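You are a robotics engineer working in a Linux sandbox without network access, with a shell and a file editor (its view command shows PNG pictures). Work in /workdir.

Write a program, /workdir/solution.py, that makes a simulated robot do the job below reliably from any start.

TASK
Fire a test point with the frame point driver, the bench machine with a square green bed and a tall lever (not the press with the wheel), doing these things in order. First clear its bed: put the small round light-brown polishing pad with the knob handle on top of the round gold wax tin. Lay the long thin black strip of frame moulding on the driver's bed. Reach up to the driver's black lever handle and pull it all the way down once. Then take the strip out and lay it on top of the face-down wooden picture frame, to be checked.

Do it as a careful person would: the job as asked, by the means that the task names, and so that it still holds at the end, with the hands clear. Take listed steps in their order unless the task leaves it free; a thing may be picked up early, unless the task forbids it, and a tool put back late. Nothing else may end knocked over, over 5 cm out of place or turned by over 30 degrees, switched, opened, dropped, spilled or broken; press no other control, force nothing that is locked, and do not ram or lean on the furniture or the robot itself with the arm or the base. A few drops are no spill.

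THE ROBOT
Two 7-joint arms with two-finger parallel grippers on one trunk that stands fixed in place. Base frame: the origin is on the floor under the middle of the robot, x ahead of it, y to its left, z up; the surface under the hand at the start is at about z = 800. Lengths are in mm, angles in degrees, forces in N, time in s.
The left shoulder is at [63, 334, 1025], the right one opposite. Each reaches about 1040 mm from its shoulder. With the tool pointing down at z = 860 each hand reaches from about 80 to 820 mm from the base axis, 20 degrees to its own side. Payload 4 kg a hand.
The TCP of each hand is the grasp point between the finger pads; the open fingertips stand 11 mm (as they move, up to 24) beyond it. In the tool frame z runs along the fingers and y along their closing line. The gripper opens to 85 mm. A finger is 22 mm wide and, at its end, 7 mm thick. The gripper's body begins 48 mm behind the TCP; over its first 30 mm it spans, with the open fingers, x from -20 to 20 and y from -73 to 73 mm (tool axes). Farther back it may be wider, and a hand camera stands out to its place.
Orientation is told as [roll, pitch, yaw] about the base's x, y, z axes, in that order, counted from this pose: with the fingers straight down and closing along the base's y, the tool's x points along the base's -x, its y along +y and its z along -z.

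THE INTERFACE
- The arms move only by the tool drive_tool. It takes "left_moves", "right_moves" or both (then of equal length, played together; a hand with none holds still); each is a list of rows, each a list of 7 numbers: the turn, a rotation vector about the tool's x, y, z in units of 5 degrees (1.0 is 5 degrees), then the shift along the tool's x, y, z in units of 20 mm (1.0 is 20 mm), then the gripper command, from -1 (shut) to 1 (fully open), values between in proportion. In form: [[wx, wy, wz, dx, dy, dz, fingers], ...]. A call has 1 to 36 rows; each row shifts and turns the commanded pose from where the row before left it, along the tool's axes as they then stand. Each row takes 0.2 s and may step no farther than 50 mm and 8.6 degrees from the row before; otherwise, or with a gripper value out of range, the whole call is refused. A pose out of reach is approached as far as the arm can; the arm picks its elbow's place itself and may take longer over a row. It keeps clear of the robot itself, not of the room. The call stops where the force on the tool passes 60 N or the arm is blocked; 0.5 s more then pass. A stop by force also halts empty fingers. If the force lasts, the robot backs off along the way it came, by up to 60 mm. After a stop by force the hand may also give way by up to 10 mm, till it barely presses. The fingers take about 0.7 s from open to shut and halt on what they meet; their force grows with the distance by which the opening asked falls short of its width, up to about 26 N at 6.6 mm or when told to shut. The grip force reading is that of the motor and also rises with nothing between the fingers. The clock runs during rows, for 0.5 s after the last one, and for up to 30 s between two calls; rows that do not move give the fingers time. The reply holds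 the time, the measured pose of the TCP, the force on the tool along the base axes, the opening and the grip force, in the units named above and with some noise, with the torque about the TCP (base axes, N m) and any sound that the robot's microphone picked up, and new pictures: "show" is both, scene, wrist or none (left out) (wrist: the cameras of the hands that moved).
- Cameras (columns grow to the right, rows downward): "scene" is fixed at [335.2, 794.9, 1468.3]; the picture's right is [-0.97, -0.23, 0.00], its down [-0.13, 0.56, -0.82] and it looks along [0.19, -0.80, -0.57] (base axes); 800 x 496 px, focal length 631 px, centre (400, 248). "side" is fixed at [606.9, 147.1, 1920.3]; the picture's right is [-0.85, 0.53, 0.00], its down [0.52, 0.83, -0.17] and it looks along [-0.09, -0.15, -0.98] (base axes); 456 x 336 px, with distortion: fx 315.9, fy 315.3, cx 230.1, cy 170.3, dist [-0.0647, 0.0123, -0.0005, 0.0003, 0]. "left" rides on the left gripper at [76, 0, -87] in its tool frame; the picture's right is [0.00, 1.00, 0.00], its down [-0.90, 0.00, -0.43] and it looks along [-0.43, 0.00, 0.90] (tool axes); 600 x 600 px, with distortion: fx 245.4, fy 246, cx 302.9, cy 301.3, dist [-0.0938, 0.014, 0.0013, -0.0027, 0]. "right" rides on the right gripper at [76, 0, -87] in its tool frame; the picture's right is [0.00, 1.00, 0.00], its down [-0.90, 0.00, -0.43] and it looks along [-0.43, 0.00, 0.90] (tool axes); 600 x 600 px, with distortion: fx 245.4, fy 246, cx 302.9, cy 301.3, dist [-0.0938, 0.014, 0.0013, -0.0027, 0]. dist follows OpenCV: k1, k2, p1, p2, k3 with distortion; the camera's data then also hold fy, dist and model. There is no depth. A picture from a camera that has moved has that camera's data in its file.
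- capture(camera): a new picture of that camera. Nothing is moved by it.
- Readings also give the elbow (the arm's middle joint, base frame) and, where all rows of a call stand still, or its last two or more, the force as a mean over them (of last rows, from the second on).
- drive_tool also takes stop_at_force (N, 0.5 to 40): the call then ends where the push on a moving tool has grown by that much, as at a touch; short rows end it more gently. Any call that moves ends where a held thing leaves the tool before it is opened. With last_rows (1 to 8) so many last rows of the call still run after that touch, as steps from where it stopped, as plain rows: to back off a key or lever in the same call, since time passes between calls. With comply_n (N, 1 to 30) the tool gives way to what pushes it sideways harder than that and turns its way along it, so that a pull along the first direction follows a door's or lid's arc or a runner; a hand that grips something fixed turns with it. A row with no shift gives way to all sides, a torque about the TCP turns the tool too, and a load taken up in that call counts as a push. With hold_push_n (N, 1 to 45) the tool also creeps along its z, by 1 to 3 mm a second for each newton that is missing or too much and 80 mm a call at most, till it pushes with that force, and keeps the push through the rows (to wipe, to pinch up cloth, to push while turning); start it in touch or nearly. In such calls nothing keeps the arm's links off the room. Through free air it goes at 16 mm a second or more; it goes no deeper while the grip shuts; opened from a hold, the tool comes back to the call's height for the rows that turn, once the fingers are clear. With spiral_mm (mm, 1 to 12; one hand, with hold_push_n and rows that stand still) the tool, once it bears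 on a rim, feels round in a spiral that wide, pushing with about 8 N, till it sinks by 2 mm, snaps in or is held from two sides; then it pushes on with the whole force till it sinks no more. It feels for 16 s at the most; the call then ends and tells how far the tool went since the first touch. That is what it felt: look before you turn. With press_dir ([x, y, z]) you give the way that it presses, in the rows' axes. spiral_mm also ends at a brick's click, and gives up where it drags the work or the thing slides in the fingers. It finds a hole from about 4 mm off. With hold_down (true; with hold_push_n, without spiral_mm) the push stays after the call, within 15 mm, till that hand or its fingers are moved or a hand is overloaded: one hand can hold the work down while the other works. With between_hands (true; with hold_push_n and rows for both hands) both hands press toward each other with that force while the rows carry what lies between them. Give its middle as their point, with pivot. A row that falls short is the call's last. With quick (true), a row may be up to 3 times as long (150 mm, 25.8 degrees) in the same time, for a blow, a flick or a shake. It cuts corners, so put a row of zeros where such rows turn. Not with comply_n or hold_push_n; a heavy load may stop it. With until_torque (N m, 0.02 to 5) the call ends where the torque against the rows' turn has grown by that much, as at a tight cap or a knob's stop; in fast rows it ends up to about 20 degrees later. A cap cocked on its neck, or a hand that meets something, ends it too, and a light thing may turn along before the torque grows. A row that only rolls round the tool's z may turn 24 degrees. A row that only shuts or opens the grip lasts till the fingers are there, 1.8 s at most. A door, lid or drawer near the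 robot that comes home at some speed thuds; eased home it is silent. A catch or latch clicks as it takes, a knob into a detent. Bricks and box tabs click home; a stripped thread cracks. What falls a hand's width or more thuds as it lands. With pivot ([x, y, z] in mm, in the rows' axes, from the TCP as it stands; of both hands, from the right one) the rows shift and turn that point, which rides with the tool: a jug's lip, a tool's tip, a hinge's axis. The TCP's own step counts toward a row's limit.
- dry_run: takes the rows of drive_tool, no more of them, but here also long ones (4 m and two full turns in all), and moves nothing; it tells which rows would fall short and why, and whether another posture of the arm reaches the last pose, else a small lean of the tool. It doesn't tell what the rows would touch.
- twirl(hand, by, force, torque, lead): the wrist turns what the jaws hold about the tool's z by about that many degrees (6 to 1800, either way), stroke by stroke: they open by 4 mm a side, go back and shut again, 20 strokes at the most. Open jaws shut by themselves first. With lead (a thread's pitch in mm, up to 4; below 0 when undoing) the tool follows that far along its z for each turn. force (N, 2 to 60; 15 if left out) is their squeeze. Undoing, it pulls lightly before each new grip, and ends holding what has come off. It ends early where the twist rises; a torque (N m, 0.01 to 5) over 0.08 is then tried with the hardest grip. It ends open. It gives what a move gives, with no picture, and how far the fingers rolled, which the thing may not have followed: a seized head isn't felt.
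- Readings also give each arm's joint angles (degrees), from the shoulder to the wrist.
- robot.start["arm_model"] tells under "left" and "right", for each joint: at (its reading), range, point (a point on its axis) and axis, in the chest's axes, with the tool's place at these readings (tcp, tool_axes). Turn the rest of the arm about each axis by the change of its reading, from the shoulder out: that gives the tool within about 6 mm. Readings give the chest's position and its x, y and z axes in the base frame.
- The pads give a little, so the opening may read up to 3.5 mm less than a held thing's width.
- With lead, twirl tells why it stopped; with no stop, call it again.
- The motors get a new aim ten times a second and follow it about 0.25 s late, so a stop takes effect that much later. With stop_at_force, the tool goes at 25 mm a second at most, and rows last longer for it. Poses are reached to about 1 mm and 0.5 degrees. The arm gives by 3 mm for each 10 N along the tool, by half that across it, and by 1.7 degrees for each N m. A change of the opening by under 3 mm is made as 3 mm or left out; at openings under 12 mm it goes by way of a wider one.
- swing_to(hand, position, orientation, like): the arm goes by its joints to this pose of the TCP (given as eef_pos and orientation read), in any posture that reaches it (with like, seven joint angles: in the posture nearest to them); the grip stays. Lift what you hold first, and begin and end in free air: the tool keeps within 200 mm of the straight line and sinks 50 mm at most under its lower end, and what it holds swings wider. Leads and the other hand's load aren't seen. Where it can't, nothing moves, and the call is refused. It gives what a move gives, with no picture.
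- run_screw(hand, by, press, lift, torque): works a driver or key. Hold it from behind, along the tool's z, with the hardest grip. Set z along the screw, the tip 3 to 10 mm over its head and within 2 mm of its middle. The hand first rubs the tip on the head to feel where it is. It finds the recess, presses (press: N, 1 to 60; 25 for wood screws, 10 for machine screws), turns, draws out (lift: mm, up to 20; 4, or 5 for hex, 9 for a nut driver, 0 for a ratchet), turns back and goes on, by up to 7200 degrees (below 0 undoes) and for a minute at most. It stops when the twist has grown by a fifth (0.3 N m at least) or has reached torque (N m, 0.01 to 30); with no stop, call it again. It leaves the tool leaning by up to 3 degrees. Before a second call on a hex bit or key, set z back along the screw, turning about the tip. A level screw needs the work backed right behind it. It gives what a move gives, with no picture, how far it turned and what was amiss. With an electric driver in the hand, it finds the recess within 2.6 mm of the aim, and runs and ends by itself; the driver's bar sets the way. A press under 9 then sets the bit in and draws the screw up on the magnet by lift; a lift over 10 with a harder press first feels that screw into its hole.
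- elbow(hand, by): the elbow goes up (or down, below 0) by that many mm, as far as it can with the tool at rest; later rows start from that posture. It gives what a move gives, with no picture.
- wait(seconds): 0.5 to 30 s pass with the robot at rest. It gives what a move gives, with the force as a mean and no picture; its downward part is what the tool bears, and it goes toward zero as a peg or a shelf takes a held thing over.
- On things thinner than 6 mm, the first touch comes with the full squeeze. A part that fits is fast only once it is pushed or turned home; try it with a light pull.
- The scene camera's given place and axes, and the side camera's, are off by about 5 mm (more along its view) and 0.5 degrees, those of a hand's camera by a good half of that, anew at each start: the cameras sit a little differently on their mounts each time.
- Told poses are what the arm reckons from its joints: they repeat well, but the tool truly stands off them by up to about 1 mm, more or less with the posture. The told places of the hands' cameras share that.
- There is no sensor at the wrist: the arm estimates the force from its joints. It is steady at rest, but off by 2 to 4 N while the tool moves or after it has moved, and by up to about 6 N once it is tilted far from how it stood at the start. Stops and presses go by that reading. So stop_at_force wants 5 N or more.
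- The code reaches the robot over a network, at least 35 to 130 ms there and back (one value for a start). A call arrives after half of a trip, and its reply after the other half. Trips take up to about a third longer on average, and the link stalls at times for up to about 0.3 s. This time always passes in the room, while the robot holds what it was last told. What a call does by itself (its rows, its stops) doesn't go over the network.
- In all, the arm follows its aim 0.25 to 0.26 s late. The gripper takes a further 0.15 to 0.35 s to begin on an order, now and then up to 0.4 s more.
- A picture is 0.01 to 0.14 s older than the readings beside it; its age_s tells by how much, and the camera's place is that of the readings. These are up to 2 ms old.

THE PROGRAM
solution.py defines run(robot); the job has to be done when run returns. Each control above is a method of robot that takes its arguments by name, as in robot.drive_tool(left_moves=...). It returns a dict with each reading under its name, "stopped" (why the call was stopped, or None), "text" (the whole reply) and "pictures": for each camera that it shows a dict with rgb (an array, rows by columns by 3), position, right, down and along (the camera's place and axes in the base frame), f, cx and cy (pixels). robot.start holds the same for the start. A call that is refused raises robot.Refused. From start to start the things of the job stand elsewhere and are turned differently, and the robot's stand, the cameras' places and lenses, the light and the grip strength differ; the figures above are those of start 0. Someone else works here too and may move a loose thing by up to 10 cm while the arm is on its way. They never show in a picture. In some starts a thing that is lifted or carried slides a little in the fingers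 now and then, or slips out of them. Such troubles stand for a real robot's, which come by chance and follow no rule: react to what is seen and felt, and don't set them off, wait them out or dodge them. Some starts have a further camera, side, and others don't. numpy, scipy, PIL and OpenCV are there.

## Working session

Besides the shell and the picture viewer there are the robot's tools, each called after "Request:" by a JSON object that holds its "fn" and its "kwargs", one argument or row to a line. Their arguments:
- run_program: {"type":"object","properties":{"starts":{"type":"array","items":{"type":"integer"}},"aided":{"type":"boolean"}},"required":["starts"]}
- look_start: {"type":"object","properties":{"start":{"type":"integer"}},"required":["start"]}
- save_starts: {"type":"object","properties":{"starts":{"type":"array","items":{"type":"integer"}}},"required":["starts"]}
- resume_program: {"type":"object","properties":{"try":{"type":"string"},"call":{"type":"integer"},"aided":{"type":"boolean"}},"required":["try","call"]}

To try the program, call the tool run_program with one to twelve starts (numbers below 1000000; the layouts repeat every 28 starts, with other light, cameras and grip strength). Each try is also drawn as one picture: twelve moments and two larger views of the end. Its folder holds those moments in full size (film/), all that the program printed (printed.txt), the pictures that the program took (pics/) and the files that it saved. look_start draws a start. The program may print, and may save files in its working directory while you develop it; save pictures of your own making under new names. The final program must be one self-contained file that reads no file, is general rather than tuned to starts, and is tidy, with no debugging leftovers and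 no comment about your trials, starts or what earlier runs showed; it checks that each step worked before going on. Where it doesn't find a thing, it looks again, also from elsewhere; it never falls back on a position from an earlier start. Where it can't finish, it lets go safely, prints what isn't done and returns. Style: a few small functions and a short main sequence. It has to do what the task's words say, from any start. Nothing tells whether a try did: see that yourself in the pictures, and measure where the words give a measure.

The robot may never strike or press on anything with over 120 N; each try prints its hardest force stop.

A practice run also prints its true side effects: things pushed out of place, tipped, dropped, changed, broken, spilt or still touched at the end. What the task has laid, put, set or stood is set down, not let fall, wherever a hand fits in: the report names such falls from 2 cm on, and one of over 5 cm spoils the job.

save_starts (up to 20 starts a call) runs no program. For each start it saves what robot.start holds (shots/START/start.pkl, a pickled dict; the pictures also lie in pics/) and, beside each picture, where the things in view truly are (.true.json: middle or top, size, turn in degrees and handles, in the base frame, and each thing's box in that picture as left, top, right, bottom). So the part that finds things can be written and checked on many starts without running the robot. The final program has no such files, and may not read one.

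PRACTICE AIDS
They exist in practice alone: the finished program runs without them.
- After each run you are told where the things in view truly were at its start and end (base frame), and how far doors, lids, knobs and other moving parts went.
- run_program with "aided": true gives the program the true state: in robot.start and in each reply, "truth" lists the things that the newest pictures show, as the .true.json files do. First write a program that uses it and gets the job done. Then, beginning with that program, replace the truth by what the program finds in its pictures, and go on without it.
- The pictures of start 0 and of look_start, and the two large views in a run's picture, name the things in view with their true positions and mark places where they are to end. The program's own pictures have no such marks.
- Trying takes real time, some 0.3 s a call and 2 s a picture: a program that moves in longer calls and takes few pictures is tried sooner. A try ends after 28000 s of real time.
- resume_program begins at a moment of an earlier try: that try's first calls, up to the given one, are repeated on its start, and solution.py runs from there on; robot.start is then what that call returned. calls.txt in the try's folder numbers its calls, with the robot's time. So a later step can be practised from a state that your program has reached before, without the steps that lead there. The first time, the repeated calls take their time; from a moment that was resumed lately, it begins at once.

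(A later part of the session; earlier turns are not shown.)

```bash
cd /workdir; wc -l src/*.py dev/*.py; cat src/a_head.py src/b_arm.py
```

```text
  114 src/a_head.py
  116 src/b_arm.py
   22 src/c_truth.py
  113 src/d_plan.py
  353 src/e_job.py
   29 src/z_dev.py
   19 dev/e1.py
   20 dev/e2.py
   31 dev/e3.py
   22 dev/e4.py
   42 dev/e5.py
   52 dev/fake.py
   28 dev/kin.py
   10 dev/mont.py
   25 dev/vis.py
   55 dev/xlib.py
 1051 total
"""Fire a test point with the frame point driver.

The hand cameras find the things; every motion is rehearsed on a model of the arm before it is
made; every step is checked and, if need be, done again. Lengths in mm, angles in degrees.
"""
from collections import namedtuple

import cv2
import numpy as np
from scipy.spatial.transform import Rotation

HANDS = {"left": 1, "right": -1}
X, Y, Z = np.eye(3)
BENCH = 800.0               # height of the bench top
CLUTTER = BENCH + 35        # top of books and the like
MACHINES = BENCH + 315      # top of the other bench machines
HIGH = BENCH + 420          # the tool is in free air from here up
WORK_ROOM = 230             # how far round the things of the job no other machine stands

# The driver. Its frame lies in the middle of the bed's top, with x toward the column.
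BED = np.array([270.0, 240.0, 22.0])
DRIVER_PARTS = [((0, 0, -11), BED), ((72, 0, 5.5), (8, 230, 11)),       # bed, fence
                ((50, 0, 57), (50, 44, 52)), ((100, 0, 42), (50, 50, 84))]  # head, column
PIVOT, LEVER_LENGTH, LEVER_REST, LEVER_TRAVEL = np.array([85.0, 0, 89]), 210.0, 18.0, 62.0
HANDLE_LENGTH, HANDLE_WIDTH = 90.0, 23.0
UNDER_RAM, BEFORE_RAM = 37.0, -20.0     # x of the strip for firing, and clear of the head

# The loose things. Their frames lie in the middle of their undersides.
STRIP = np.array([297.0, 22.0, 16.0])
FRAME = np.array([200.0, 160.0, 16.0])
TIN_RADIUS, TIN_HEIGHT = 45.0, 16.0
PAD_RADIUS, KNOB_RADIUS, KNOB_HEIGHT = 25.0, 14.0, 46.0

FINGER_TIP, FINGER_WIDTH, FULL_GAP = 23.6, 22.0, 85.0


class Trouble(Exception):
    """A step did not go as it should."""


# ---------------------------------------------------------------- poses (4 x 4 matrices)

def pose(at=(0, 0, 0), heading=0.0, pitch=0.0):
    result = np.eye(4)
    result[:3, :3] = Rotation.from_euler("yz", [-pitch, heading], degrees=True).as_matrix()
    result[:3, 3] = at
    return result


def tool_pose(at, heading, lean):
    """Fingers down and leaning toward the heading, the camera on the side that they lean to."""
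    return pose(at, heading, lean) @ np.diag([1.0, -1, -1, 1])


def shifted(start, by):
    result = start.copy()
    result[:3, 3] += by
    return result


def backed(tool, by):
    return shifted(tool, -by * tool[:3, 2])


def carried(frame, points):
    return np.asarray(points, float) @ np.swapaxes(frame[..., :3, :3], -1, -2) + frame[..., None, :3, 3]


def place_of(frame):
    return frame[..., :3, 3]


def heading_of(frame):
    return np.degrees(np.arctan2(frame[1, 0], frame[0, 0]))


def apart(a, b):
    return np.linalg.norm(place_of(a) - place_of(b), axis=-1)


def wrapped(angle, period=360.0):
    return (angle + period / 2) % period - period / 2


def turn_between(a, b):
    return Rotation.from_matrix(np.swapaxes(a[..., :3, :3], -1, -2) @ b[..., :3, :3]).as_rotvec()


def steps_between(a, b, length, angle):
    """Poses from a (left out) to b, at most that length and angle apart."""
    turn = turn_between(a, b)
    turned = np.degrees(np.linalg.norm(turn, axis=-1))
    count = int(np.ceil(max(np.max(apart(a, b)) / length, np.max(turned) / angle, 1)))
    for part in np.arange(1, count + 1) / count:
        step = a + part * (b - a)
        step[..., :3, :3] = a[..., :3, :3] @ Rotation.from_rotvec(part * turn).as_matrix()
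        yield step


def distance_to_segment(points, a, b):
    along = np.clip((points - a) @ (b - a) / max((b - a) @ (b - a), 1e-9), 0, 1)
    return np.linalg.norm(points - a - along[..., None] * (b - a), axis=-1)


def distance_to_box(points, middle, size):
    beyond = np.abs(points - middle) - np.asarray(size) / 2
    return np.linalg.norm(np.maximum(beyond, 0), axis=-1) + np.minimum(beyond.max(-1), 0)


def lever_pose(driver, pulled):
    """The handle's middle, with z along the lever and y along the handle."""
    return driver @ pose(PIVOT, 0, LEVER_REST + pulled) @ pose(LEVER_LENGTH * Z)


# ---------------------------------------------------------------- the arms

class Arm:
    """One arm: its model, its readings and its moves."""

    UPPER_ARM = [(0.4, 55), (0.6, 55), (0.8, 58), (1.0, 72)]            # share of its length, radius
    FOREARM = [(0.2, 55), (0.4, 48), (0.6, 50), (0.8, 54), (1.0, 60)]
    HAND = np.array([[0, 0, -260, 50], [0, 0, -210, 45], [0, 0, -165, 47], [0, 0, -115, 42],
                     [0, 0, -78, 36], [55, 0, -165, 38], [76, 0, -102, 34], [0, 45, -62, 25],
                     [0, -45, -62, 25], [0, 26, -25, 17], [0, -26, -25, 17]], float)

    def __init__(self, robot, name):
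        self.robot, self.name, self.side = robot, name, HANDS[name]
        model = robot.start["arm_model"][name]
        chest = pose(robot.start["chest position"])
        chest[:3, :3] = np.transpose(robot.start["chest axes"])
        self.zero, self.limits = np.radians(model["at"]), np.radians(model["range"])
        self.points = carried(chest, model["point"])
        self.axes = model["axis"] @ chest[:3, :3].T
        self.axes /= np.linalg.norm(self.axes, axis=1, keepdims=True)
        self.tool = chest @ pose(model["tcp"])
        self.tool[:3, :3] = chest[:3, :3] @ np.transpose(model["tool_axes"])
        self.opening, self.holding = FULL_GAP, False
        self.read(robot.start)
        self.aim = self.at
        self.home = tool_pose([300, 260 * self.side, HIGH + 50], 0, 25)
        self.rest = self.posture_for(self.home)

    def read(self, reply):
        self.at = pose(reply[self.name + "_eef_pos"])
        turned = Rotation.from_euler("xyz", reply[self.name + "_orientation"], degrees=True)
        self.at[:3, :3] = turned.as_matrix() @ np.diag([-1.0, 1, -1])
        self.joints = np.radians(reply[self.name + "_joint angles"])
        self.gap = reply[self.name + "_finger_gap"]
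        self.force = np.array(reply[self.name + "_contact_force"])

    def forward(self, joints):
        """Tool poses, joint places and joint axes for many postures at once."""
        link, points, axes = np.tile(np.eye(4), (len(joints), 1, 1)), [], []
        for point, axis, angle in zip(self.points, self.axes, (joints - self.zero).T):
            points.append(link[:, :3, :3] @ point + place_of(link))
            axes.append(link[:, :3, :3] @ axis)
            link[:, :3, :3] = link[:, :3, :3] @ Rotation.from_rotvec(np.outer(angle, axis)).as_matrix()
            link[:, :3, 3] = points[-1] - link[:, :3, :3] @ point
        return link @ self.tool, np.stack(points, 1), np.stack(axes, 1)

    def solve(self, joints, goals, rounds):
        """Brings the postures to the goals by the least joint motion, as the robot does."""
        for _ in range(rounds):
            tool, points, axes = self.forward(joints)
            turn = (tool[:, :3, :3] @ turn_between(tool, goals)[..., None])[..., 0]
            error = np.hstack([(place_of(goals) - place_of(tool)) / 300, turn])
            rates = np.concatenate([np.cross(axes, place_of(tool)[:, None] - points) / 300, axes], 2)
            normal = np.swapaxes(rates, 1, 2) @ rates + 1e-3 * np.eye(6)
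            step = (rates @ np.linalg.solve(normal, error[..., None]))[..., 0]
            step /= np.maximum(1, np.abs(step).max(1, keepdims=True) / 0.4)
            joints = np.clip(joints + step, *self.limits.T)
        return joints

    def posture_for(self, goal):
        """The posture with the elbow up and the wrist unwound."""
        return self.solve(np.radians([[0, 0, 0, 80, 0, 80, 0]]), goal[None], 30)[0]

    def balls(self, joints):
        """Tool poses, and the arm as balls: their middles and radii."""
        tool, points, _ = self.forward(joints)
        shoulder, elbow, wrist = points[:, 1], points[:, 3], points[:, 5]
        links = [shoulder + part * (elbow - shoulder) for part, _ in self.UPPER_ARM]
        links += [elbow + part * (wrist - elbow) for part, _ in self.FOREARM]
        middles = np.concatenate([np.stack(links, 1), carried(tool, self.HAND[:, :3])], 1)
        return tool, middles, np.r_[[r for _, r in self.UPPER_ARM + self.FOREARM], self.HAND[:, 3]]

    def drive(self, way, step=30.0, **options):
        """Moves through the poses; returns why the move was stopped, if it was."""
        rows, last = [], self.aim
        fingers = 2 * self.opening / FULL_GAP - 1
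        for goal in way:
            for following in steps_between(last, goal, step, 6.0):
                shift = last[:3, :3].T @ (place_of(following) - place_of(last))
                rows.append(np.r_[np.degrees(turn_between(last, following)) / 5, shift / 20, fingers].tolist())
                last = following
        for first in range(0, len(rows), 36):
            reply = self.robot.drive_tool(**{self.name + "_moves": rows[first:first + 36]}, **options)
            self.read(reply)
            stopped = reply["stopped"] or ("out of reach" if "out of reach" in reply["text"] else None)
            if stopped:
                break
        self.aim = self.at if stopped else last
        if self.holding and (self.gap < 8 or "left the tool" in (stopped or "")):
            self.holding = False
            raise Trouble("the thing slipped out of the fingers")
        return stopped

    def move(self, *way):
        stopped = self.drive(way, 20.0 if self.holding else 30.0)
        if stopped:
            raise Trouble(f"the {self.name} arm did not get through: {stopped}")

    def feel(self, goal, step=2.0, force=7.0):
        """Creeps toward the goal; tells whether the tool met something."""
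        return bool(self.drive([goal], step, stop_at_force=force))

    def set_fingers(self, opening):
        self.opening, self.holding = opening, False
        self.drive([self.aim])

    def swing(self, goal, posture):
        turned = Rotation.from_matrix(goal[:3, :3] @ np.diag([-1.0, 1, -1]))
        self.read(self.robot.swing_to(hand=self.name, position=place_of(goal).tolist(),
                                      orientation=turned.as_euler("xyz", degrees=True).tolist(),
                                      like=np.degrees(posture).tolist()))
        self.aim = self.at
        if apart(self.at, goal) > 10:
            raise Trouble(f"the {self.name} arm did not swing to its place")
```

```bash
cd /workdir; cat src/c_truth.py src/d_plan.py src/e_job.py
```

```text
Thing = namedtuple("Thing", "name")
PAD, TIN, MOULDING, PICTURE_FRAME, DRIVER, LEVER = map(Thing, ["polishing pad", "wax tin", "moulding offcut", "face-down frame", "frame point driver bed", "lever"])
def true_pose(thing):
    t = TRUTH[thing.name]
    if thing is DRIVER: return pose(t['top'], t['yaw'] + 90) @ pose(16 * X)
    at = [*t['centre'][:2], t['foot_top_z'][0]]
    if thing is MOULDING: return pose(at, wrapped(t['yaw'] - 90, 180))
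    if thing is PICTURE_FRAME: return pose(at, t['yaw'])
    if thing is PAD and t['tilt'] > 20: raise SystemError('pad tipped')
    return pose(at)
def survey(cell, *things):
    for arm in cell.arms: cell.robot.capture(camera=arm.name)
    out = [true_pose(t) for t in things]
    for t, p in zip(things, out):
        cell.work_spots += list(carried(p, [[-150, 0, 0], [150, 0, 0]])) if t is MOULDING else [place_of(p)]
    return out
def look_again(cell, thing, seen, arm):
    for a in cell.arms: cell.robot.capture(camera=a.name)
    p = true_pose(thing)
    if abs(wrapped(heading_of(p) - heading_of(seen))) > 90: p = p @ pose(heading=180)
    return p

# ---------------------------------------------------------------- planning

CARRYING_LEGS = (4, 5, 6)
Plan = namedtuple("Plan", "way load cost choice")   # tool poses, balls held (tool frame), dislike, details


def clearance(cell, arm, joints, load, lever):
    """How far the arm and its load stay from everything, for many postures at once."""
    tool, middles, radii = arm.balls(joints)
    to_driver = np.linalg.inv(cell.driver)
    own = carried(to_driver, middles)
    gaps = [distance_to_box(own, *part) - radii for part in DRIVER_PARTS[2:]]
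    handle = lever_pose(np.eye(4), 0)
    lever_gap = np.minimum(distance_to_segment(own, PIVOT, place_of(handle)) - 7, distance_to_segment(
        own, *carried(handle, [-HANDLE_LENGTH / 2 * Y, HANDLE_LENGTH / 2 * Y])) - HANDLE_WIDTH / 2)
    if lever:
        gaps.append(lever_gap - radii)
    gaps.append((middles[..., 2] - CLUTTER - radii)[:, :-2] + 15)
    from_work = np.min([distance_to_segment(own[..., :2], np.zeros(2), spot[:2])
                        for spot in carried(to_driver, cell.work_spots)], 0)
    gaps.append(np.max([WORK_ROOM - from_work, middles[..., 2] - MACHINES, -WORK_ROOM - own[..., 0]], 0) - radii)
    gaps.append(np.linalg.norm(middles[..., :2], axis=-1) - 70 - radii)
    other = cell.other(arm)
    _, others, other_radii = other.balls(other.joints[None])
    gaps += [np.linalg.norm(middles - middle, axis=-1) - radius - radii - 20
             for middle, radius in list(zip(others[0], other_radii))[::2]]
    if load is not None:
        held = carried(to_driver, carried(tool, load[..., :3]))
        gaps += [distance_to_box(held, *part) - load[..., 3] for part in DRIVER_PARTS]
    return tool, np.min([gap.min(1) for gap in gaps], 0)


def rehearse(cell, arm, plans, joints, held=(), lever=np.inf):
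    """What each plan costs when begun in its posture; infinite if it can't be done.

    held: the legs of the way on which the load has to stay clear of the driver, too.
    lever: the leg from which on the lever is no obstacle, but the thing to be taken.
    """
    ways, loads = np.array([plan.way for plan in plans]), np.array([plan.load for plan in plans])
    cost, alive = np.array([plan.cost for plan in plans], float), np.arange(len(plans))
    allowed = np.minimum(0, clearance(cell, arm, joints, None, True)[1] - 3)
    for leg in range(1, ways.shape[1]):
        worst = np.zeros(len(alive))
        for goals in steps_between(ways[alive, leg - 1], ways[alive, leg], 35.0, 10.0):
            before, joints = joints, arm.solve(joints, goals, 2)
            tool, gap = clearance(cell, arm, joints, loads[alive] if leg in held else None, leg < lever)
            spare = np.degrees(np.minimum(joints - arm.limits[:, 0], arm.limits[:, 1] - joints).min(1))
            spare = np.minimum(spare, np.degrees(joints[:, 3]) - 15)
            bad = (gap < allowed[alive]) | (spare < 1) | (apart(tool, goals) > 3)
            bad |= np.abs(joints - before).max(1) > 0.5
            dislike = np.maximum(0, 1 - gap / 40) ** 2 * 10 + np.maximum(0, 1 - spare / 15) ** 2 * 5
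            worst = np.maximum(worst, np.where(bad, np.inf, dislike))
        cost[alive] += worst
        alive, joints = alive[np.isfinite(worst)], joints[np.isfinite(worst)]
        if not len(alive):
            break
    return cost


def choose(cell, propose, arms=None, count=500, **conditions):
    """The best of many proposed plans that begin in free air: its arm, itself, its first posture."""
    best = (np.inf,)
    for _ in range(4):
        for arm in arms or cell.arms:
            plans = [propose(arm) for _ in range(count)]
            firsts = np.array([plan.way[0] for plan in plans])
            seeds = arm.rest + cell.random.normal(0, [0.6, 0.2, 0.6, 0.2, 0.7, 0.3, 0.7], (count, 7))
            postures = arm.solve(seeds, firsts, 15)
            cost = rehearse(cell, arm, plans, postures, **conditions)
            cost += 0.2 * np.linalg.norm(postures - arm.rest, axis=1)
            for part in (0.25, 0.5, 0.75, 1.0):
                between = arm.joints + part * (postures - arm.joints)
                cost[clearance(cell, arm, between, None, True)[1] < 25] = np.inf
            pick = np.argmin(cost)
            if cost[pick] < best[0]:
                best = (cost[pick], arm, plans[pick], postures[pick])
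        if best[0] < 12:
            break
    if len(best) == 1:
        raise Trouble("no clear way was found")
    return best[1:]


def choose_from_here(cell, arm, plans, **conditions):
    """The best of plans that begin where the arm stands."""
    cost = rehearse(cell, arm, plans, np.tile(arm.joints, (len(plans), 1)), **conditions)
    if not np.isfinite(cost.min()):
        raise Trouble("no clear way was found")
    return plans[np.argmin(cost)]


def above(cell, tool):
    """A pose in free air from which the tool may come down to this one."""
    x, y, _ = place_of(tool) - cell.random.uniform(0, 200) * tool[:3, 2] + cell.random.normal(0, 40, 3)
    return shifted(tool, [np.clip(x, 300, cell.random.uniform(400, 600)), y, HIGH] - place_of(tool))


def withdraw(cell, arm):
    """Takes an empty hand up into free air and back to its home."""
    def propose():
        clear = shifted(backed(arm.aim, cell.random.uniform(0, 140)), cell.random.uniform(0, 100) * Z)
        top = above(cell, clear)
        if cell.random.random() < 0.5:
            top = tool_pose(place_of(top), cell.random.uniform(-60, 60), cell.random.uniform(20, 50))
        return Plan([arm.aim, clear, top], (), 0.002 * apart(clear, top), None)

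    if place_of(arm.at)[2] < HIGH - 20:
        arm.move(*choose_from_here(cell, arm, [propose() for _ in range(300)]).way[1:])
    if apart(arm.at, arm.home) > 5 or arm.opening < FULL_GAP:
        arm.set_fingers(FULL_GAP)
        arm.swing(arm.home, arm.rest)


# ---------------------------------------------------------------- picking up and setting down

CARRY = BENCH + 50          # height of a carried thing's underside
PAD_LOAD = np.array([[0, 0, 10, PAD_RADIUS]])
STRIP_LOAD = np.array([[x, 0, 8, 12] for x in np.linspace(-140, 140, 13)])


def level(at, heading=0.0, height=CARRY):
    return pose([at[0], at[1], height], heading)


def in_hand(grip, load):
    return np.c_[carried(np.linalg.inv(grip), load[:, :3]), load[:, 3]]


def plan_transfer(cell, seen, load, grips, routes):
    """Chooses an arm and a grip with which the thing can go the whole of some route."""
    def propose(arm):
        grip, dislike = grips()
        route = routes()
        grasp = seen @ grip
        lookout = backed(grasp, 100)
        way = [above(cell, lookout), lookout, grasp] + [stop @ grip for stop in route(seen)]
        return Plan(way, in_hand(grip, load), dislike + effort(way[2:]), (grip, route))

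    return choose(cell, propose, held=CARRYING_LEGS)


def effort(way):
    return sum(0.004 * apart(a, b) + 0.7 * np.linalg.norm(turn_between(a, b)) for a, b in zip(way, way[1:]))


def approach(cell, arm, plan, posture, thing, seen):
    """Brings the hand over the thing and looks again; returns where the thing is."""
    arm.swing(plan.way[0], posture)
    arm.move(plan.way[1])
    now = look_again(cell, thing, seen, arm)
    if apart(now, seen) > 20 or np.degrees(np.linalg.norm(turn_between(now, seen))) > 12:
        raise Trouble(f"the {thing.name} has moved")
    return now


def close_on(arm, thing, narrowest, widest):
    arm.set_fingers(0.0)
    if not narrowest < arm.gap < widest:
        raise Trouble(f"the fingers missed the {thing.name}")
    arm.holding = True


def plan_route(cell, arm, grip, load, routes, known):
    """The best way on from here, for the grip as it came out."""
    held = arm.aim @ np.linalg.inv(grip)
    ways = [[arm.aim] + [stop @ grip for stop in route(held)] for route in [known] + [routes() for _ in range(300)]]
    plans = [Plan(way, in_hand(grip, load), effort(way), None) for way in ways]
    return choose_from_here(cell, arm, plans, held=[leg - 2 for leg in CARRYING_LEGS]).way[1:]


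def lower(arm, goal):
    """Lowers the tool to the goal, by feel, till what it holds or its fingertips stand."""
    if arm.feel(shifted(goal, 8 * Z), step=5.0) or arm.feel(shifted(goal, -10 * Z)):
        return place_of(arm.at)[2] - place_of(goal)[2]
    raise Trouble("nothing was felt under the hand")


def let_go(arm, wider):
    arm.set_fingers(arm.gap + wider)
    arm.move(backed(arm.aim, 45))


def make_safe(cell):
    """Sets down whatever is held and clears the hands."""
    for arm in cell.arms:
        if arm.holding:
            arm.feel(shifted(arm.aim, -80 * Z), step=3.0)
        if arm.opening < arm.gap or arm.gap < 30:
            arm.set_fingers(min(FULL_GAP, arm.gap + 9))
        withdraw(cell, arm)


# ---------------------------------------------------------------- the pad

def pad_grips(cell):
    def grips():
        lean = cell.random.uniform(15, 60)
        return tool_pose(KNOB_HEIGHT * Z, cell.random.uniform(-110, 110), lean), 0.04 * lean
    return grips


def pad_routes(cell, tin):
    """Routes to the tin: straight, or round either side of the driver's head."""
    def routes():
        turn, shares = cell.random.uniform(-90, 90), np.sort(cell.random.uniform(-0.2, 1.2, 2)).clip(0, 1)
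        aside = cell.random.choice([-1, 1]) * cell.random.uniform(90, 190)
        gates = carried(cell.driver, [[cell.random.uniform(-90, 20), aside, 0],
                                      [cell.random.uniform(120, 220), aside, 0]])
        skipped = cell.random.integers(0, 3)

        def route(pad):
            heading, start, end = heading_of(pad), place_of(pad), place_of(tin)
            first, second = [start if gate < skipped else gates[gate] for gate in (0, 1)]
            short = end + 80 * (second - end) / max(80, np.linalg.norm(second - end))
            return [level(start, heading), level(first, heading + shares[0] * turn),
                    level(second, heading + shares[1] * turn), level(short, heading + turn),
                    level(end, heading + turn), pose(end + TIN_HEIGHT * Z, heading + turn)]
        return route
    return routes


def pad_is_on_tin(pad, tin):
    off = place_of(pad) - place_of(tin)
    return pad[2, 2] > 0.9 and np.hypot(*off[:2]) < TIN_RADIUS - PAD_RADIUS - 2 and off[2] > TIN_HEIGHT / 2


def clear_bed(cell):
    pad, tin = survey(cell, PAD, TIN)
    arm, plan, posture = plan_transfer(cell, pad, PAD_LOAD, pad_grips(cell), pad_routes(cell, tin))
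    grip, route = plan.choice
    grasp = approach(cell, arm, plan, posture, PAD, pad) @ grip
    arm.set_fingers(60.0)
    arm.move(backed(grasp, 45))
    if arm.feel(grasp, step=5.0):
        raise Trouble("the fingers met something beside the pad")
    close_on(arm, PAD, 18, 34)
    way = plan_route(cell, arm, grip, PAD_LOAD, pad_routes(cell, tin), route)
    arm.move(way[0])
    arm.move(*way[1:-2])
    set_on(cell, arm, TIN, tin, way[-1])
    let_go(arm, 25)
    withdraw(cell, arm)
    if not pad_is_on_tin(*survey(cell, PAD, TIN)):
        raise Trouble("the pad is not on the tin")


def set_on(cell, arm, support, seen, goal):
    """Sets what is held on a loose thing, following that thing if it has been moved."""
    for last_look in (False, True, True, True):
        now = look_again(cell, support, seen, arm)
        if last_look and apart(now, seen) < 8:
            break
        shift = (place_of(now) - place_of(seen)) * [1, 1, 0]
        seen, goal = now, shifted(goal, shift)
        over = shifted(goal, (CARRY - BENCH - 16) * Z)
        choose_from_here(cell, arm, [Plan([arm.aim, over, goal], (), 0, None)])
        arm.move(over)
    lower(arm, goal)


# ---------------------------------------------------------------- the strip

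def strip_opening(cell, grasp):
    """How far the fingers may open round the strip without meeting the fence."""
    for opening in (38.0, 34.0, 30.0):
        fingers = [[x, side * (opening / 2 + y), FINGER_TIP - 6]
                   for x in (-11, 11) for y in (0, 4, 8, 12.5) for side in (-1, 1)]
        own = carried(np.linalg.inv(cell.driver) @ grasp, fingers) * [1, 1, 0]
        if distance_to_box(own, *DRIVER_PARTS[1]).min() > 1:
            return opening
    return None


def strip_grips(cell, strip):
    """Grips with the fingers across the strip, as low as they go, a little short of its middle."""
    def grips():
        lean = cell.random.uniform(15, 45)
        short = cell.random.uniform(30, 75) if cell.random.random() < 0.8 else cell.random.uniform(0, 136)
        lowest = FINGER_TIP * np.cos(np.radians(lean)) + FINGER_WIDTH / 2 * np.sin(np.radians(lean))
        grip = pose(heading=cell.random.choice([0, 180])) @ tool_pose(
            [-short - 18 * np.sin(np.radians(lean)), 0, lowest + 1], 0, lean)
        blocked = strip_opening(cell, strip @ grip) is None
        return grip, np.inf if blocked else 0.1 * lean + 0.03 * abs(short - 45)
    return grips


def out_from_head(cell, strip):
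    """Where the strip has to be slid to before it can be lifted."""
    own = carried(np.linalg.inv(cell.driver) @ strip, STRIP_LOAD[:, :3])
    under = own[(np.abs(own[:, 1]) < 45) & (own[:, 0] < 75), 0]
    return shifted(strip, 3 * Z - np.max(under - BEFORE_RAM, initial=0) * cell.driver[:3, 0])


def strip_routes(cell, goals):
    """Routes by way of a place where the strip can be turned; goals() gives their last two stops."""
    def routes():
        landing, end = goals()
        share, turned = cell.random.uniform(0, 1), cell.random.uniform(0, 1.5)
        aside = cell.random.normal(0, 50, 3)

        def route(strip):
            out = out_from_head(cell, strip)
            start, heading = place_of(out), heading_of(out)
            turn = wrapped(heading_of(landing) - heading)
            via = start + share * (place_of(landing) - start) + aside * np.sin(np.pi * share)
            return [out, level(start, heading, max(CARRY, start[2] + 20)), level(via, heading + min(turned, 1) * turn),
                    level(place_of(landing), heading + turn), landing, end]
        return route
    return routes


def fetch_strip(cell, strip, goals):
    """Picks the strip up and brings it over its goal; returns the arm and the last two tool poses."""
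    routes = strip_routes(cell, goals)
    arm, plan, posture = plan_transfer(cell, strip, STRIP_LOAD, strip_grips(cell, strip), routes)
    grip, route = plan.choice
    now = approach(cell, arm, plan, posture, MOULDING, strip)
    grasp = now @ grip
    arm.set_fingers(strip_opening(cell, grasp) or 30.0)
    arm.move(backed(grasp, 30))
    arm.move(shifted(grasp, 20 * Z))
    if lower(arm, grasp) > 4:
        raise Trouble("the fingers met something beside the strip")
    arm.move(shifted(arm.aim, 1.5 * Z))
    close_on(arm, MOULDING, 12, 27)
    way = plan_route(cell, arm, grip, STRIP_LOAD, routes, route)
    arm.move(shifted(arm.aim, 3 * Z), way[0])
    arm.move(way[1])
    arm.move(way[2], way[3])
    return arm, way[4], way[5]


def strip_is_under_ram(cell, strip):
    own = np.linalg.inv(cell.driver) @ strip
    x, y, z = place_of(own)
    return abs(x - UNDER_RAM) < 12 and abs(y) < 45 and abs(z) < 8 and abs(wrapped(heading_of(own) - 90, 180)) < 10


def load_strip(cell):
    def goals():
        across = cell.random.choice([-90, 90])
        return cell.driver @ pose(BEFORE_RAM * X, across), cell.driver @ pose(UNDER_RAM * X, across)

    strip, = survey(cell, MOULDING)
    arm, landing, end = fetch_strip(cell, strip, goals)
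    end = shifted(end, lower(arm, landing) * Z)
    arm.move(shifted(arm.aim, 4 * Z))
    if arm.feel(shifted(end, 4 * Z), step=5.0):
        raise Trouble("the strip would not go under the ram")
    arm.feel(shifted(end, -4 * Z))
    let_go(arm, 7)
    withdraw(cell, arm)
    if not strip_is_under_ram(cell, *survey(cell, MOULDING)):
        raise Trouble("the strip is not under the ram")


def strip_is_on_frame(strip, frame):
    x, y, z = place_of(np.linalg.inv(frame) @ strip)
    return abs(x) < 45 and abs(y) < 35 and abs(z - FRAME[2]) < 8 and abs(strip[2, 0]) < 0.06


def unload_strip(cell):
    def goals():
        while True:
            goal = frame @ pose(FRAME[2] * Z, cell.random.uniform(0, 360))
            own = carried(np.linalg.inv(cell.driver) @ goal, STRIP_LOAD[:, :3])
            if distance_to_box(own, *DRIVER_PARTS[0]).min() > cell.random.uniform(0, 400) ** 0.5 + 25:
                return goal, goal

    strip, frame = survey(cell, MOULDING, PICTURE_FRAME)
    arm, landing, _ = fetch_strip(cell, strip, goals)
    set_on(cell, arm, PICTURE_FRAME, frame, landing)
    let_go(arm, 14)
    withdraw(cell, arm)
    if not strip_is_on_frame(*survey(cell, MOULDING, PICTURE_FRAME)):
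        raise Trouble("the strip is not on the frame")


# ---------------------------------------------------------------- the lever

def lever_angle(cell, arm, grip):
    """How far the lever is pulled, going by the hand that holds it."""
    x, _, z = place_of(np.linalg.inv(cell.driver) @ arm.at @ np.linalg.inv(grip)) - PIVOT
    return np.degrees(np.arctan2(-x, z)) - LEVER_REST


def lever_arc(cell, grip, start, end):
    count = int(abs(end - start) // 5) + 2
    return [lever_pose(cell.driver, angle) @ grip for angle in np.linspace(start, end, count)[1:]]


def pull_lever(cell):
    """The fingers close along the handle's path, so that one of them pushes it all the way."""
    def propose(arm):
        lean = cell.random.uniform(25, 80)
        grip = pose(heading=cell.random.choice([-90, 90])) @ tool_pose([-27, 0, 0], 0, lean)
        grip = grip @ pose(-5 * Z, cell.random.choice([0, 0, 180]))
        grasp = lever_pose(cell.driver, 0) @ grip
        way = [above(cell, backed(grasp, 90)), backed(grasp, 90), grasp]
        return Plan(way + lever_arc(cell, grip, 0, LEVER_TRAVEL + 6), (), 0.03 * abs(lean - 60), grip)

    arm, plan, posture = choose(cell, propose, count=200, lever=2)
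    grip = plan.choice
    arm.swing(plan.way[0], posture)
    arm.move(plan.way[1])
    arm.set_fingers(55.0)
    if arm.feel(plan.way[2], step=5.0):
        raise Trouble("the fingers met something beside the handle")
    close_on(arm, LEVER, HANDLE_WIDTH - 4, HANDLE_WIDTH + 5)
    arm.set_fingers(arm.gap + 4)
    asked = LEVER_TRAVEL - 8
    stopped = arm.drive(lever_arc(cell, grip, 0, asked), 12.0)
    while not stopped and asked < LEVER_TRAVEL + 12 and lever_angle(cell, arm, grip) < LEVER_TRAVEL - 4:
        asked += 2
        stopped = arm.drive([lever_pose(cell.driver, asked) @ grip], 4.0)
    at_stop = not stopped and arm.drive(lever_arc(cell, grip, asked, asked + 9), 2.5, stop_at_force=12)
    reached = lever_angle(cell, arm, grip)
    trace('lever', asked, reached, at_stop, arm.force)
    arm.drive(lever_arc(cell, grip, reached, 0), 15.0)
    let_go(arm, 25)
    withdraw(cell, arm)
    if not at_stop or reached < LEVER_TRAVEL - 2.5:
        raise Trouble("the lever did not come down to its stop")


# ---------------------------------------------------------------- the job

class Cell:
    """The robot and what it knows of the bench."""

    def __init__(self, robot):
        self.robot, self.random = robot, np.random.default_rng(0)
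        self.arms = [Arm(robot, name) for name in HANDS]
        self.driver, self.work_spots = None, []

    def other(self, arm):
        return self.arms[1 - self.arms.index(arm)]


def find_things(cell):
    for arm in cell.arms:
        arm.move(shifted(arm.aim, max(0, HIGH - place_of(arm.aim)[2]) * Z))
        arm.swing(arm.home, arm.rest)
    cell.driver, = survey(cell, DRIVER)
    survey(cell, TIN, MOULDING, PICTURE_FRAME)


def attempt(cell, step, tries=8):
    for _ in range(tries):
        try:
            step(cell)
            return True
        except (Trouble, cell.robot.Refused) as trouble:
            print(f"{step.__name__}: {trouble}")
        make_safe(cell)
    return False


def run(robot):
    cell = Cell(robot)
    steps = [find_things, clear_bed, load_strip, pull_lever, unload_strip]
    for done, step in enumerate(steps):
        if not attempt(cell, step):
            print("Not done:", ", ".join(left.__name__.replace("_", " ") for left in steps[done:]))
            return
    print("Done.")
```

```bash
cd /workdir; cat src/z_dev.py dev/fake.py dev/vis.py tr.py
```

```text
import pickle, sys, time, traceback
TRUTH = {}; LOG = open('log.txt', 'w'); SHOTS = []
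def trace(*a): print(*a, file=LOG, flush=True)
class Spy:
    def __init__(s, robot):
        s.robot, s.start, s.Refused, s.state = robot, robot.start, robot.Refused, dict(robot.start); s.note(robot.start)
    def note(s, r):
        for t in r.get('truth', []): TRUTH[t['name']] = t
    def __getattr__(s, name):
        def call(**k):
            r = getattr(s.robot, name)(**k); s.note(r)
            who = '>'.join(f.name for f in traceback.extract_stack()[:-1] if f.filename == __file__ and f.name not in ('run', 'attempt', 'drive', 'real_run', '<listcomp>'))
            if name == 'capture':
                p = dict(r['pictures'][k['camera']]); p['rgb'] = cv2.imencode('.png', p['rgb'])[1]
                SHOTS.append(dict(who=who, camera=k['camera'], pic=p, truth=dict(TRUTH), fresh=[t['name'] for t in r.get('truth', [])],
                                  state={a: b for a, b in s.state.items() if a not in ('pictures', 'truth', 'text')}))
                trace('shot', len(SHOTS) - 1, who, k['camera'])
            else:
                s.state.update(r); h = k.get('hand') or ('left' if 'left_moves' in k else 'right')
                trace(r['time_s'], who, h, r[h + '_eef_pos'], r[h + '_orientation'], 'q', [int(v) for v in r[h + '_joint angles']], 'F', r[h + '_contact_force'], 'gap', r[h + '_finger_gap'], (r['stopped'] or '')[:75], [l for l in r['text'].split('\n') if 'heard' in l or 'reach' in l] or '')
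            return r
        return call
real_run = run
def run(robot):
    try: real_run(Spy(robot))
    finally:
        pickle.dump(dict(start={k: v for k, v in robot.start.items() if k != 'pictures'}, shots=SHOTS), open('shots.pkl', 'wb')); LOG.close()
"""Kinematic stand-in for the robot: checks plans offline."""
import sys,time,os,numpy as np,importlib.util
sys.path.insert(0,'/workdir'); from tr import start,truth
os.chdir('/tmp')
src=''.join(open('/workdir/src/'+f).read() for f in ['a_head.py','b_arm.py','c_truth.py','d_plan.py','e_job.py'])
M=type(sys)('M'); M.TRUTH={}; M.trace=lambda *a:None; exec(compile(src,'sol','exec'),M.__dict__)
class Refused(Exception): pass
class Fake:
    Refused=Refused
    def __init__(s,n,moves={}):
        s.start=start(n); M.TRUTH.clear(); M.TRUTH.update(truth(n))
        for k,(dx,dy,da) in moves.items(): t=M.TRUTH[k]; t['centre'][0]+=dx; t['centre'][1]+=dy; t['yaw']+=da
        s.A={h:M.Arm(s,h) for h in M.HANDS}; s.q={h:a.joints for h,a in s.A.items()}; s.gap={h:85 for h in s.A}; s.aim={h:a.at for h,a in s.A.items()}; s.held=None; s.worst=[]
    def reply(s,stopped=None):
        r={'stopped':stopped,'text':''}
        for h,a in s.A.items():
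            T=a.forward(s.q[h][None])[0][0]
            r.update({h+'_eef_pos':T[:3,3],h+'_orientation':M.Rotation.from_matrix(T[:3,:3]@np.diag([-1.,1,-1])).as_euler('xyz',degrees=True),h+'_joint angles':np.degrees(s.q[h]),h+'_finger_gap':s.gap[h],h+'_contact_force':[0,0,0]})
        return r
    def capture(s,camera): return {}
    def swing_to(s,hand,position,orientation,like):
        s.q[hand]=np.radians(like); s.aim[hand]=s.A[hand].forward(s.q[hand][None])[0][0]; return s.reply()
    def drive_tool(s,stop_at_force=None,**k):
        (n,rows),=k.items(); h=n.split('_')[0]; a=s.A[h]; who=[f.name for f in __import__('traceback').extract_stack()]
        stop=None
        if stop_at_force and abs(rows[0][5])+abs(rows[0][3])+abs(rows[0][4])>0 and np.linalg.norm(rows[0][3:6])<=0.126 and ('lower' in who or 'load_strip' in who or 'pull_lever' in who):
            stop='touch'; rows=rows[:len(rows)*4//9 if 'pull_lever' not in who else len(rows)//3+1]
        for r in rows:
            assert np.linalg.norm(r[:3])*5<=8.6 and np.linalg.norm(r[3:6])*20<=50 and -1<=r[6]<=1
            D=np.eye(4); D[:3,:3]=M.Rotation.from_rotvec(np.radians(5*np.array(r[:3]))).as_matrix(); D[:3,3]=20*np.array(r[3:6])
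            s.aim[h]=s.aim[h]@D; s.q[h]=a.solve(s.q[h][None],s.aim[h][None],4)[0]
        if M.apart(a.forward(s.q[h][None])[0][0],s.aim[h])>4: stop='short'
        g=(r[6]+1)*42.5
        name='polishing pad' if 'clear_bed' in who else 'moulding offcut' if 'pull_lever' not in who else None
        if g==0 and s.gap[h]>24.5 and name and 'close_on' in who:
            s.held=(name,np.linalg.inv(s.aim[h])@M.true_pose(M.Thing(name) if 0 else (M.PAD if name[0]=='p' else M.MOULDING)))
        if g>0 and s.held:
            P=s.aim[h]@s.held[1]; t=M.TRUTH[s.held[0]]; t['centre']=P[:3,3].tolist(); t['foot_top_z']=[P[2,3],0]; t['yaw']=M.heading_of(P)+90; s.held=None
        s.gap[h]=max(g,23)
        return s.reply(stop)
def show(f):
    def g(cell,*a,**k):
        t=time.process_time(); out=f(cell,*a,**k)
        arm,plan,post=out; cost=M.rehearse(cell,arm,[plan],post[None],**{x:y for x,y in k.items() if x in('held','lever')})[0]
        T=[plan.way[2],plan.way[-1]]
        print('  ',arm.name,'cost %.1f (base %.1f)'%(cost,plan.cost),'lean %.0f'%np.degrees(np.arccos(-T[0][2,2])),'head',[int(np.degrees(np.arctan2(x[1,2],x[0,2]))) for x in T],'grip',plan.choice[0][:3,3].round() if isinstance(plan.choice,tuple) else '','q0',np.degrees(post).astype(int),'%.1fs'%(time.process_time()-t))
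        return out
    return g
M.choose=show(M.choose)
if __name__=='__main__':
    for n in map(int,sys.argv[1:]):
        print('start',n,truth(n)['frame point driver bed']['top']); M.run(Fake(n))
import numpy as np, cv2, json
def load(f):
    p=json.load(open(f.replace('.png','.json'))); p={k:(np.array(v) if isinstance(v,list) else v) for k,v in p.items()}
    p['rgb']=cv2.imread(f)[...,::-1].copy(); return p
def project(pic,P):
    d=np.asarray(P,float)-pic['position']; z=np.maximum(d@pic['along'],1e-3); x=d@pic['right']/z; y=d@pic['down']/z
    k1,k2,p1,p2,k3=pic.get('dist',np.zeros(5)); r=x*x+y*y; s=1+r*(k1+r*(k2+r*k3))
    return np.stack([pic['cx']+pic['f']*(x*s+2*p1*x*y+p2*(r+2*x*x)),pic['cy']+pic.get('fy',pic['f'])*(y*s+p1*(r+2*y*y)+2*p2*x*y)],-1)
def plane(pic,o,u,v,ur,vr,sc,grid=10):
    us=np.arange(ur[0],ur[1],1/sc); vs=np.arange(vr[1],vr[0],-1/sc)
    P=np.array(o)+us[None,:,None]*np.array(u)+vs[:,None,None]*np.array(v)
    m=project(pic,P).astype(np.float32); im=cv2.remap(pic['rgb'][...,::-1],m[...,0],m[...,1],cv2.INTER_CUBIC)
    im=(255*(im/255)**0.7).astype(np.uint8); ov=im.copy()
    for a in range(int(np.ceil(ur[0]/grid)*grid),ur[1],grid):
        c=int((a-ur[0])*sc); cv2.line(ov,(c,0),(c,2000),(255,255,0),1)
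        if a%(2*grid)==0: cv2.putText(im,str(a),(c-10,12),0,0.4,(0,0,255));cv2.putText(ov,str(a),(c-10,12),0,0.4,(0,0,255))
    for a in range(int(np.ceil(vr[0]/grid)*grid),vr[1],grid):
        c=int((vr[1]-a)*sc); cv2.line(ov,(0,c),(2000,c),(255,255,0),1)
        if a%(2*grid)==0: cv2.putText(im,str(a),(0,c+4),0,0.4,(0,0,255));cv2.putText(ov,str(a),(0,c+4),0,0.4,(0,0,255))
    return cv2.addWeighted(im,.75,ov,.25,0)
def sheet(ims,cols,out):
    H=max(i.shape[0] for i in ims);W=max(i.shape[1] for i in ims)
    ims=[np.pad(i,((0,H-i.shape[0]),(0,W-i.shape[1]),(0,0))) for i in ims]
    while len(ims)%cols: ims.append(ims[0]*0)
    cv2.imwrite(out,np.vstack([np.hstack(ims[i:i+cols]) for i in range(0,len(ims),cols)]))
import json,glob,pickle,sys
def truth(s):
    T={}
    for f in glob.glob(f'/workdir/shots/{s}/pics/*.true.json'):
        for t in json.load(open(f))['things']: T[t['name']]=t
    return T
def start(s): return pickle.load(open(f'/workdir/shots/{s}/start.pkl','rb'))
if __name__=='__main__':
  for s in range(40):
    T=truth(s); S=start(s)
    print(s,list(S['pictures']),S['left_eef_pos'],S['right_eef_pos'],S['chest position'],S['left_orientation'])
    for n,t in T.items(): print('    ',n,{k:v for k,v in t.items() if k not in('name','box','moves','tilt')})
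```

View /workdir/start0/pics/000_scene.png

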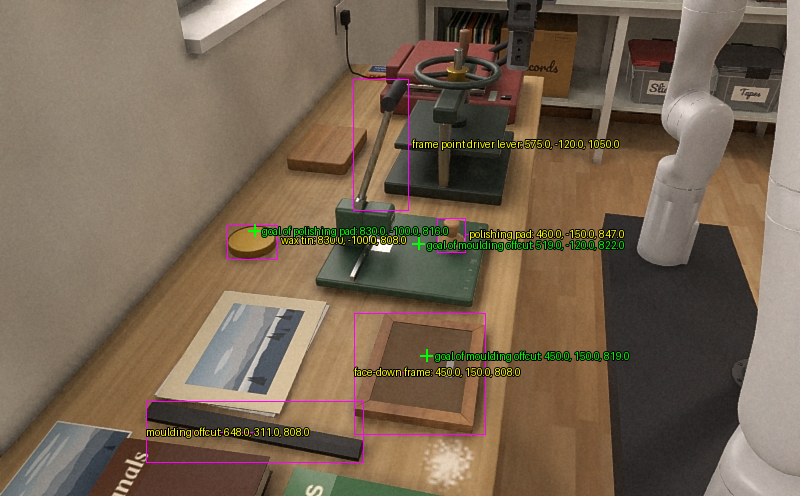

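```bash
cd /workdir/dev; time python3 fake.py 0 15 8 27 2>&1 | cut -c1-170
```

```text
start 0 [519.0, -120.0, 822.0]
   left cost 41.9 (base 4.3) lean 34 head [-81, -18] grip [ 0.  0. 46.] q0 [ 37  14  12  68 -31  78  57] 4.2s
   left cost 11.9 (base 6.3) lean 23 head [0, -89] grip [-82.   0.  27.] q0 [ 29 -10  16  88   8  79 -12] 2.6s
   left cost 11.0 (base 0.4) lean 73 head [-84, -72] grip  q0 [ 15  19  27  93 -81  91 -48] 1.7s
   left cost 14.1 (base 6.4) lean 20 head [-90, -135] grip [133.  -0.  27.] q0 [ 13  23  -9  47 -15 100  64] 5.2s
Done.
start 15 [569.0, -320.0, 822.0]
clear_bed: no clear way was found
clear_bed: no clear way was found
clear_bed: no clear way was found
   right cost 34.6 (base 4.3) lean 39 head [-82, -37] grip [ 0.  0. 46.] q0 [  35   23   -2   57   38  115 -108] 4.7s
   right cost 14.7 (base 6.7) lean 30 head [0, -89] grip [-72.   0.  27.] q0 [ 50  36   4  30  19  92 -43] 6.4s
   left cost 18.8 (base 0.6) lean 80 head [-86, -79] grip  q0 [  7  20 -28 101 -92  47 -41] 1.9s
unload_strip: no clear way was found
   left cost 40.7 (base 7.4) lean 44 head [-89, -126] grip [-86.   0.  26.] q0 [ 34  31  40  52 -64  96  79] 5.1s
Done.
start 8 [419.0, -220.0, 822.0]
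clear_bed: no clear way was found
clear_bed: no clear way was found
clear_bed: no clear way was found
clear_bed: no clear way was found
clear_bed: no clear way was found
clear_bed: no clear way was found
clear_bed: no clear way was found
clear_bed: no clear way was found
Not done: clear bed, load strip, pull lever, unload strip
start 27 [469.0, -320.0, 822.0]
   right cost 24.1 (base 4.3) lean 28 head [-53, -11] grip [ 0.  0. 46.] q0 [ 60 -21  18  96  35 104 -88] 4.1s
   right cost 41.6 (base 6.7) lean 32 head [0, -89] grip [-45.   0.  27.] q0 [ 39  19 -38  64  42  90 -71] 5.1s
   left cost 11.3 (base 0.6) lean 79 head [-86, -78] grip  q0 [  8  16   0 102 -85  74 -44] 1.2s
   left cost 28.4 (base 5.3) lean 29 head [-90, -132] grip [63. -0. 27.] q0 [ 36  45  46  15 -66 109  53] 4.6s
Done.
real	1m48.360s
user	1m47.431s
sys	0m1.090s
```

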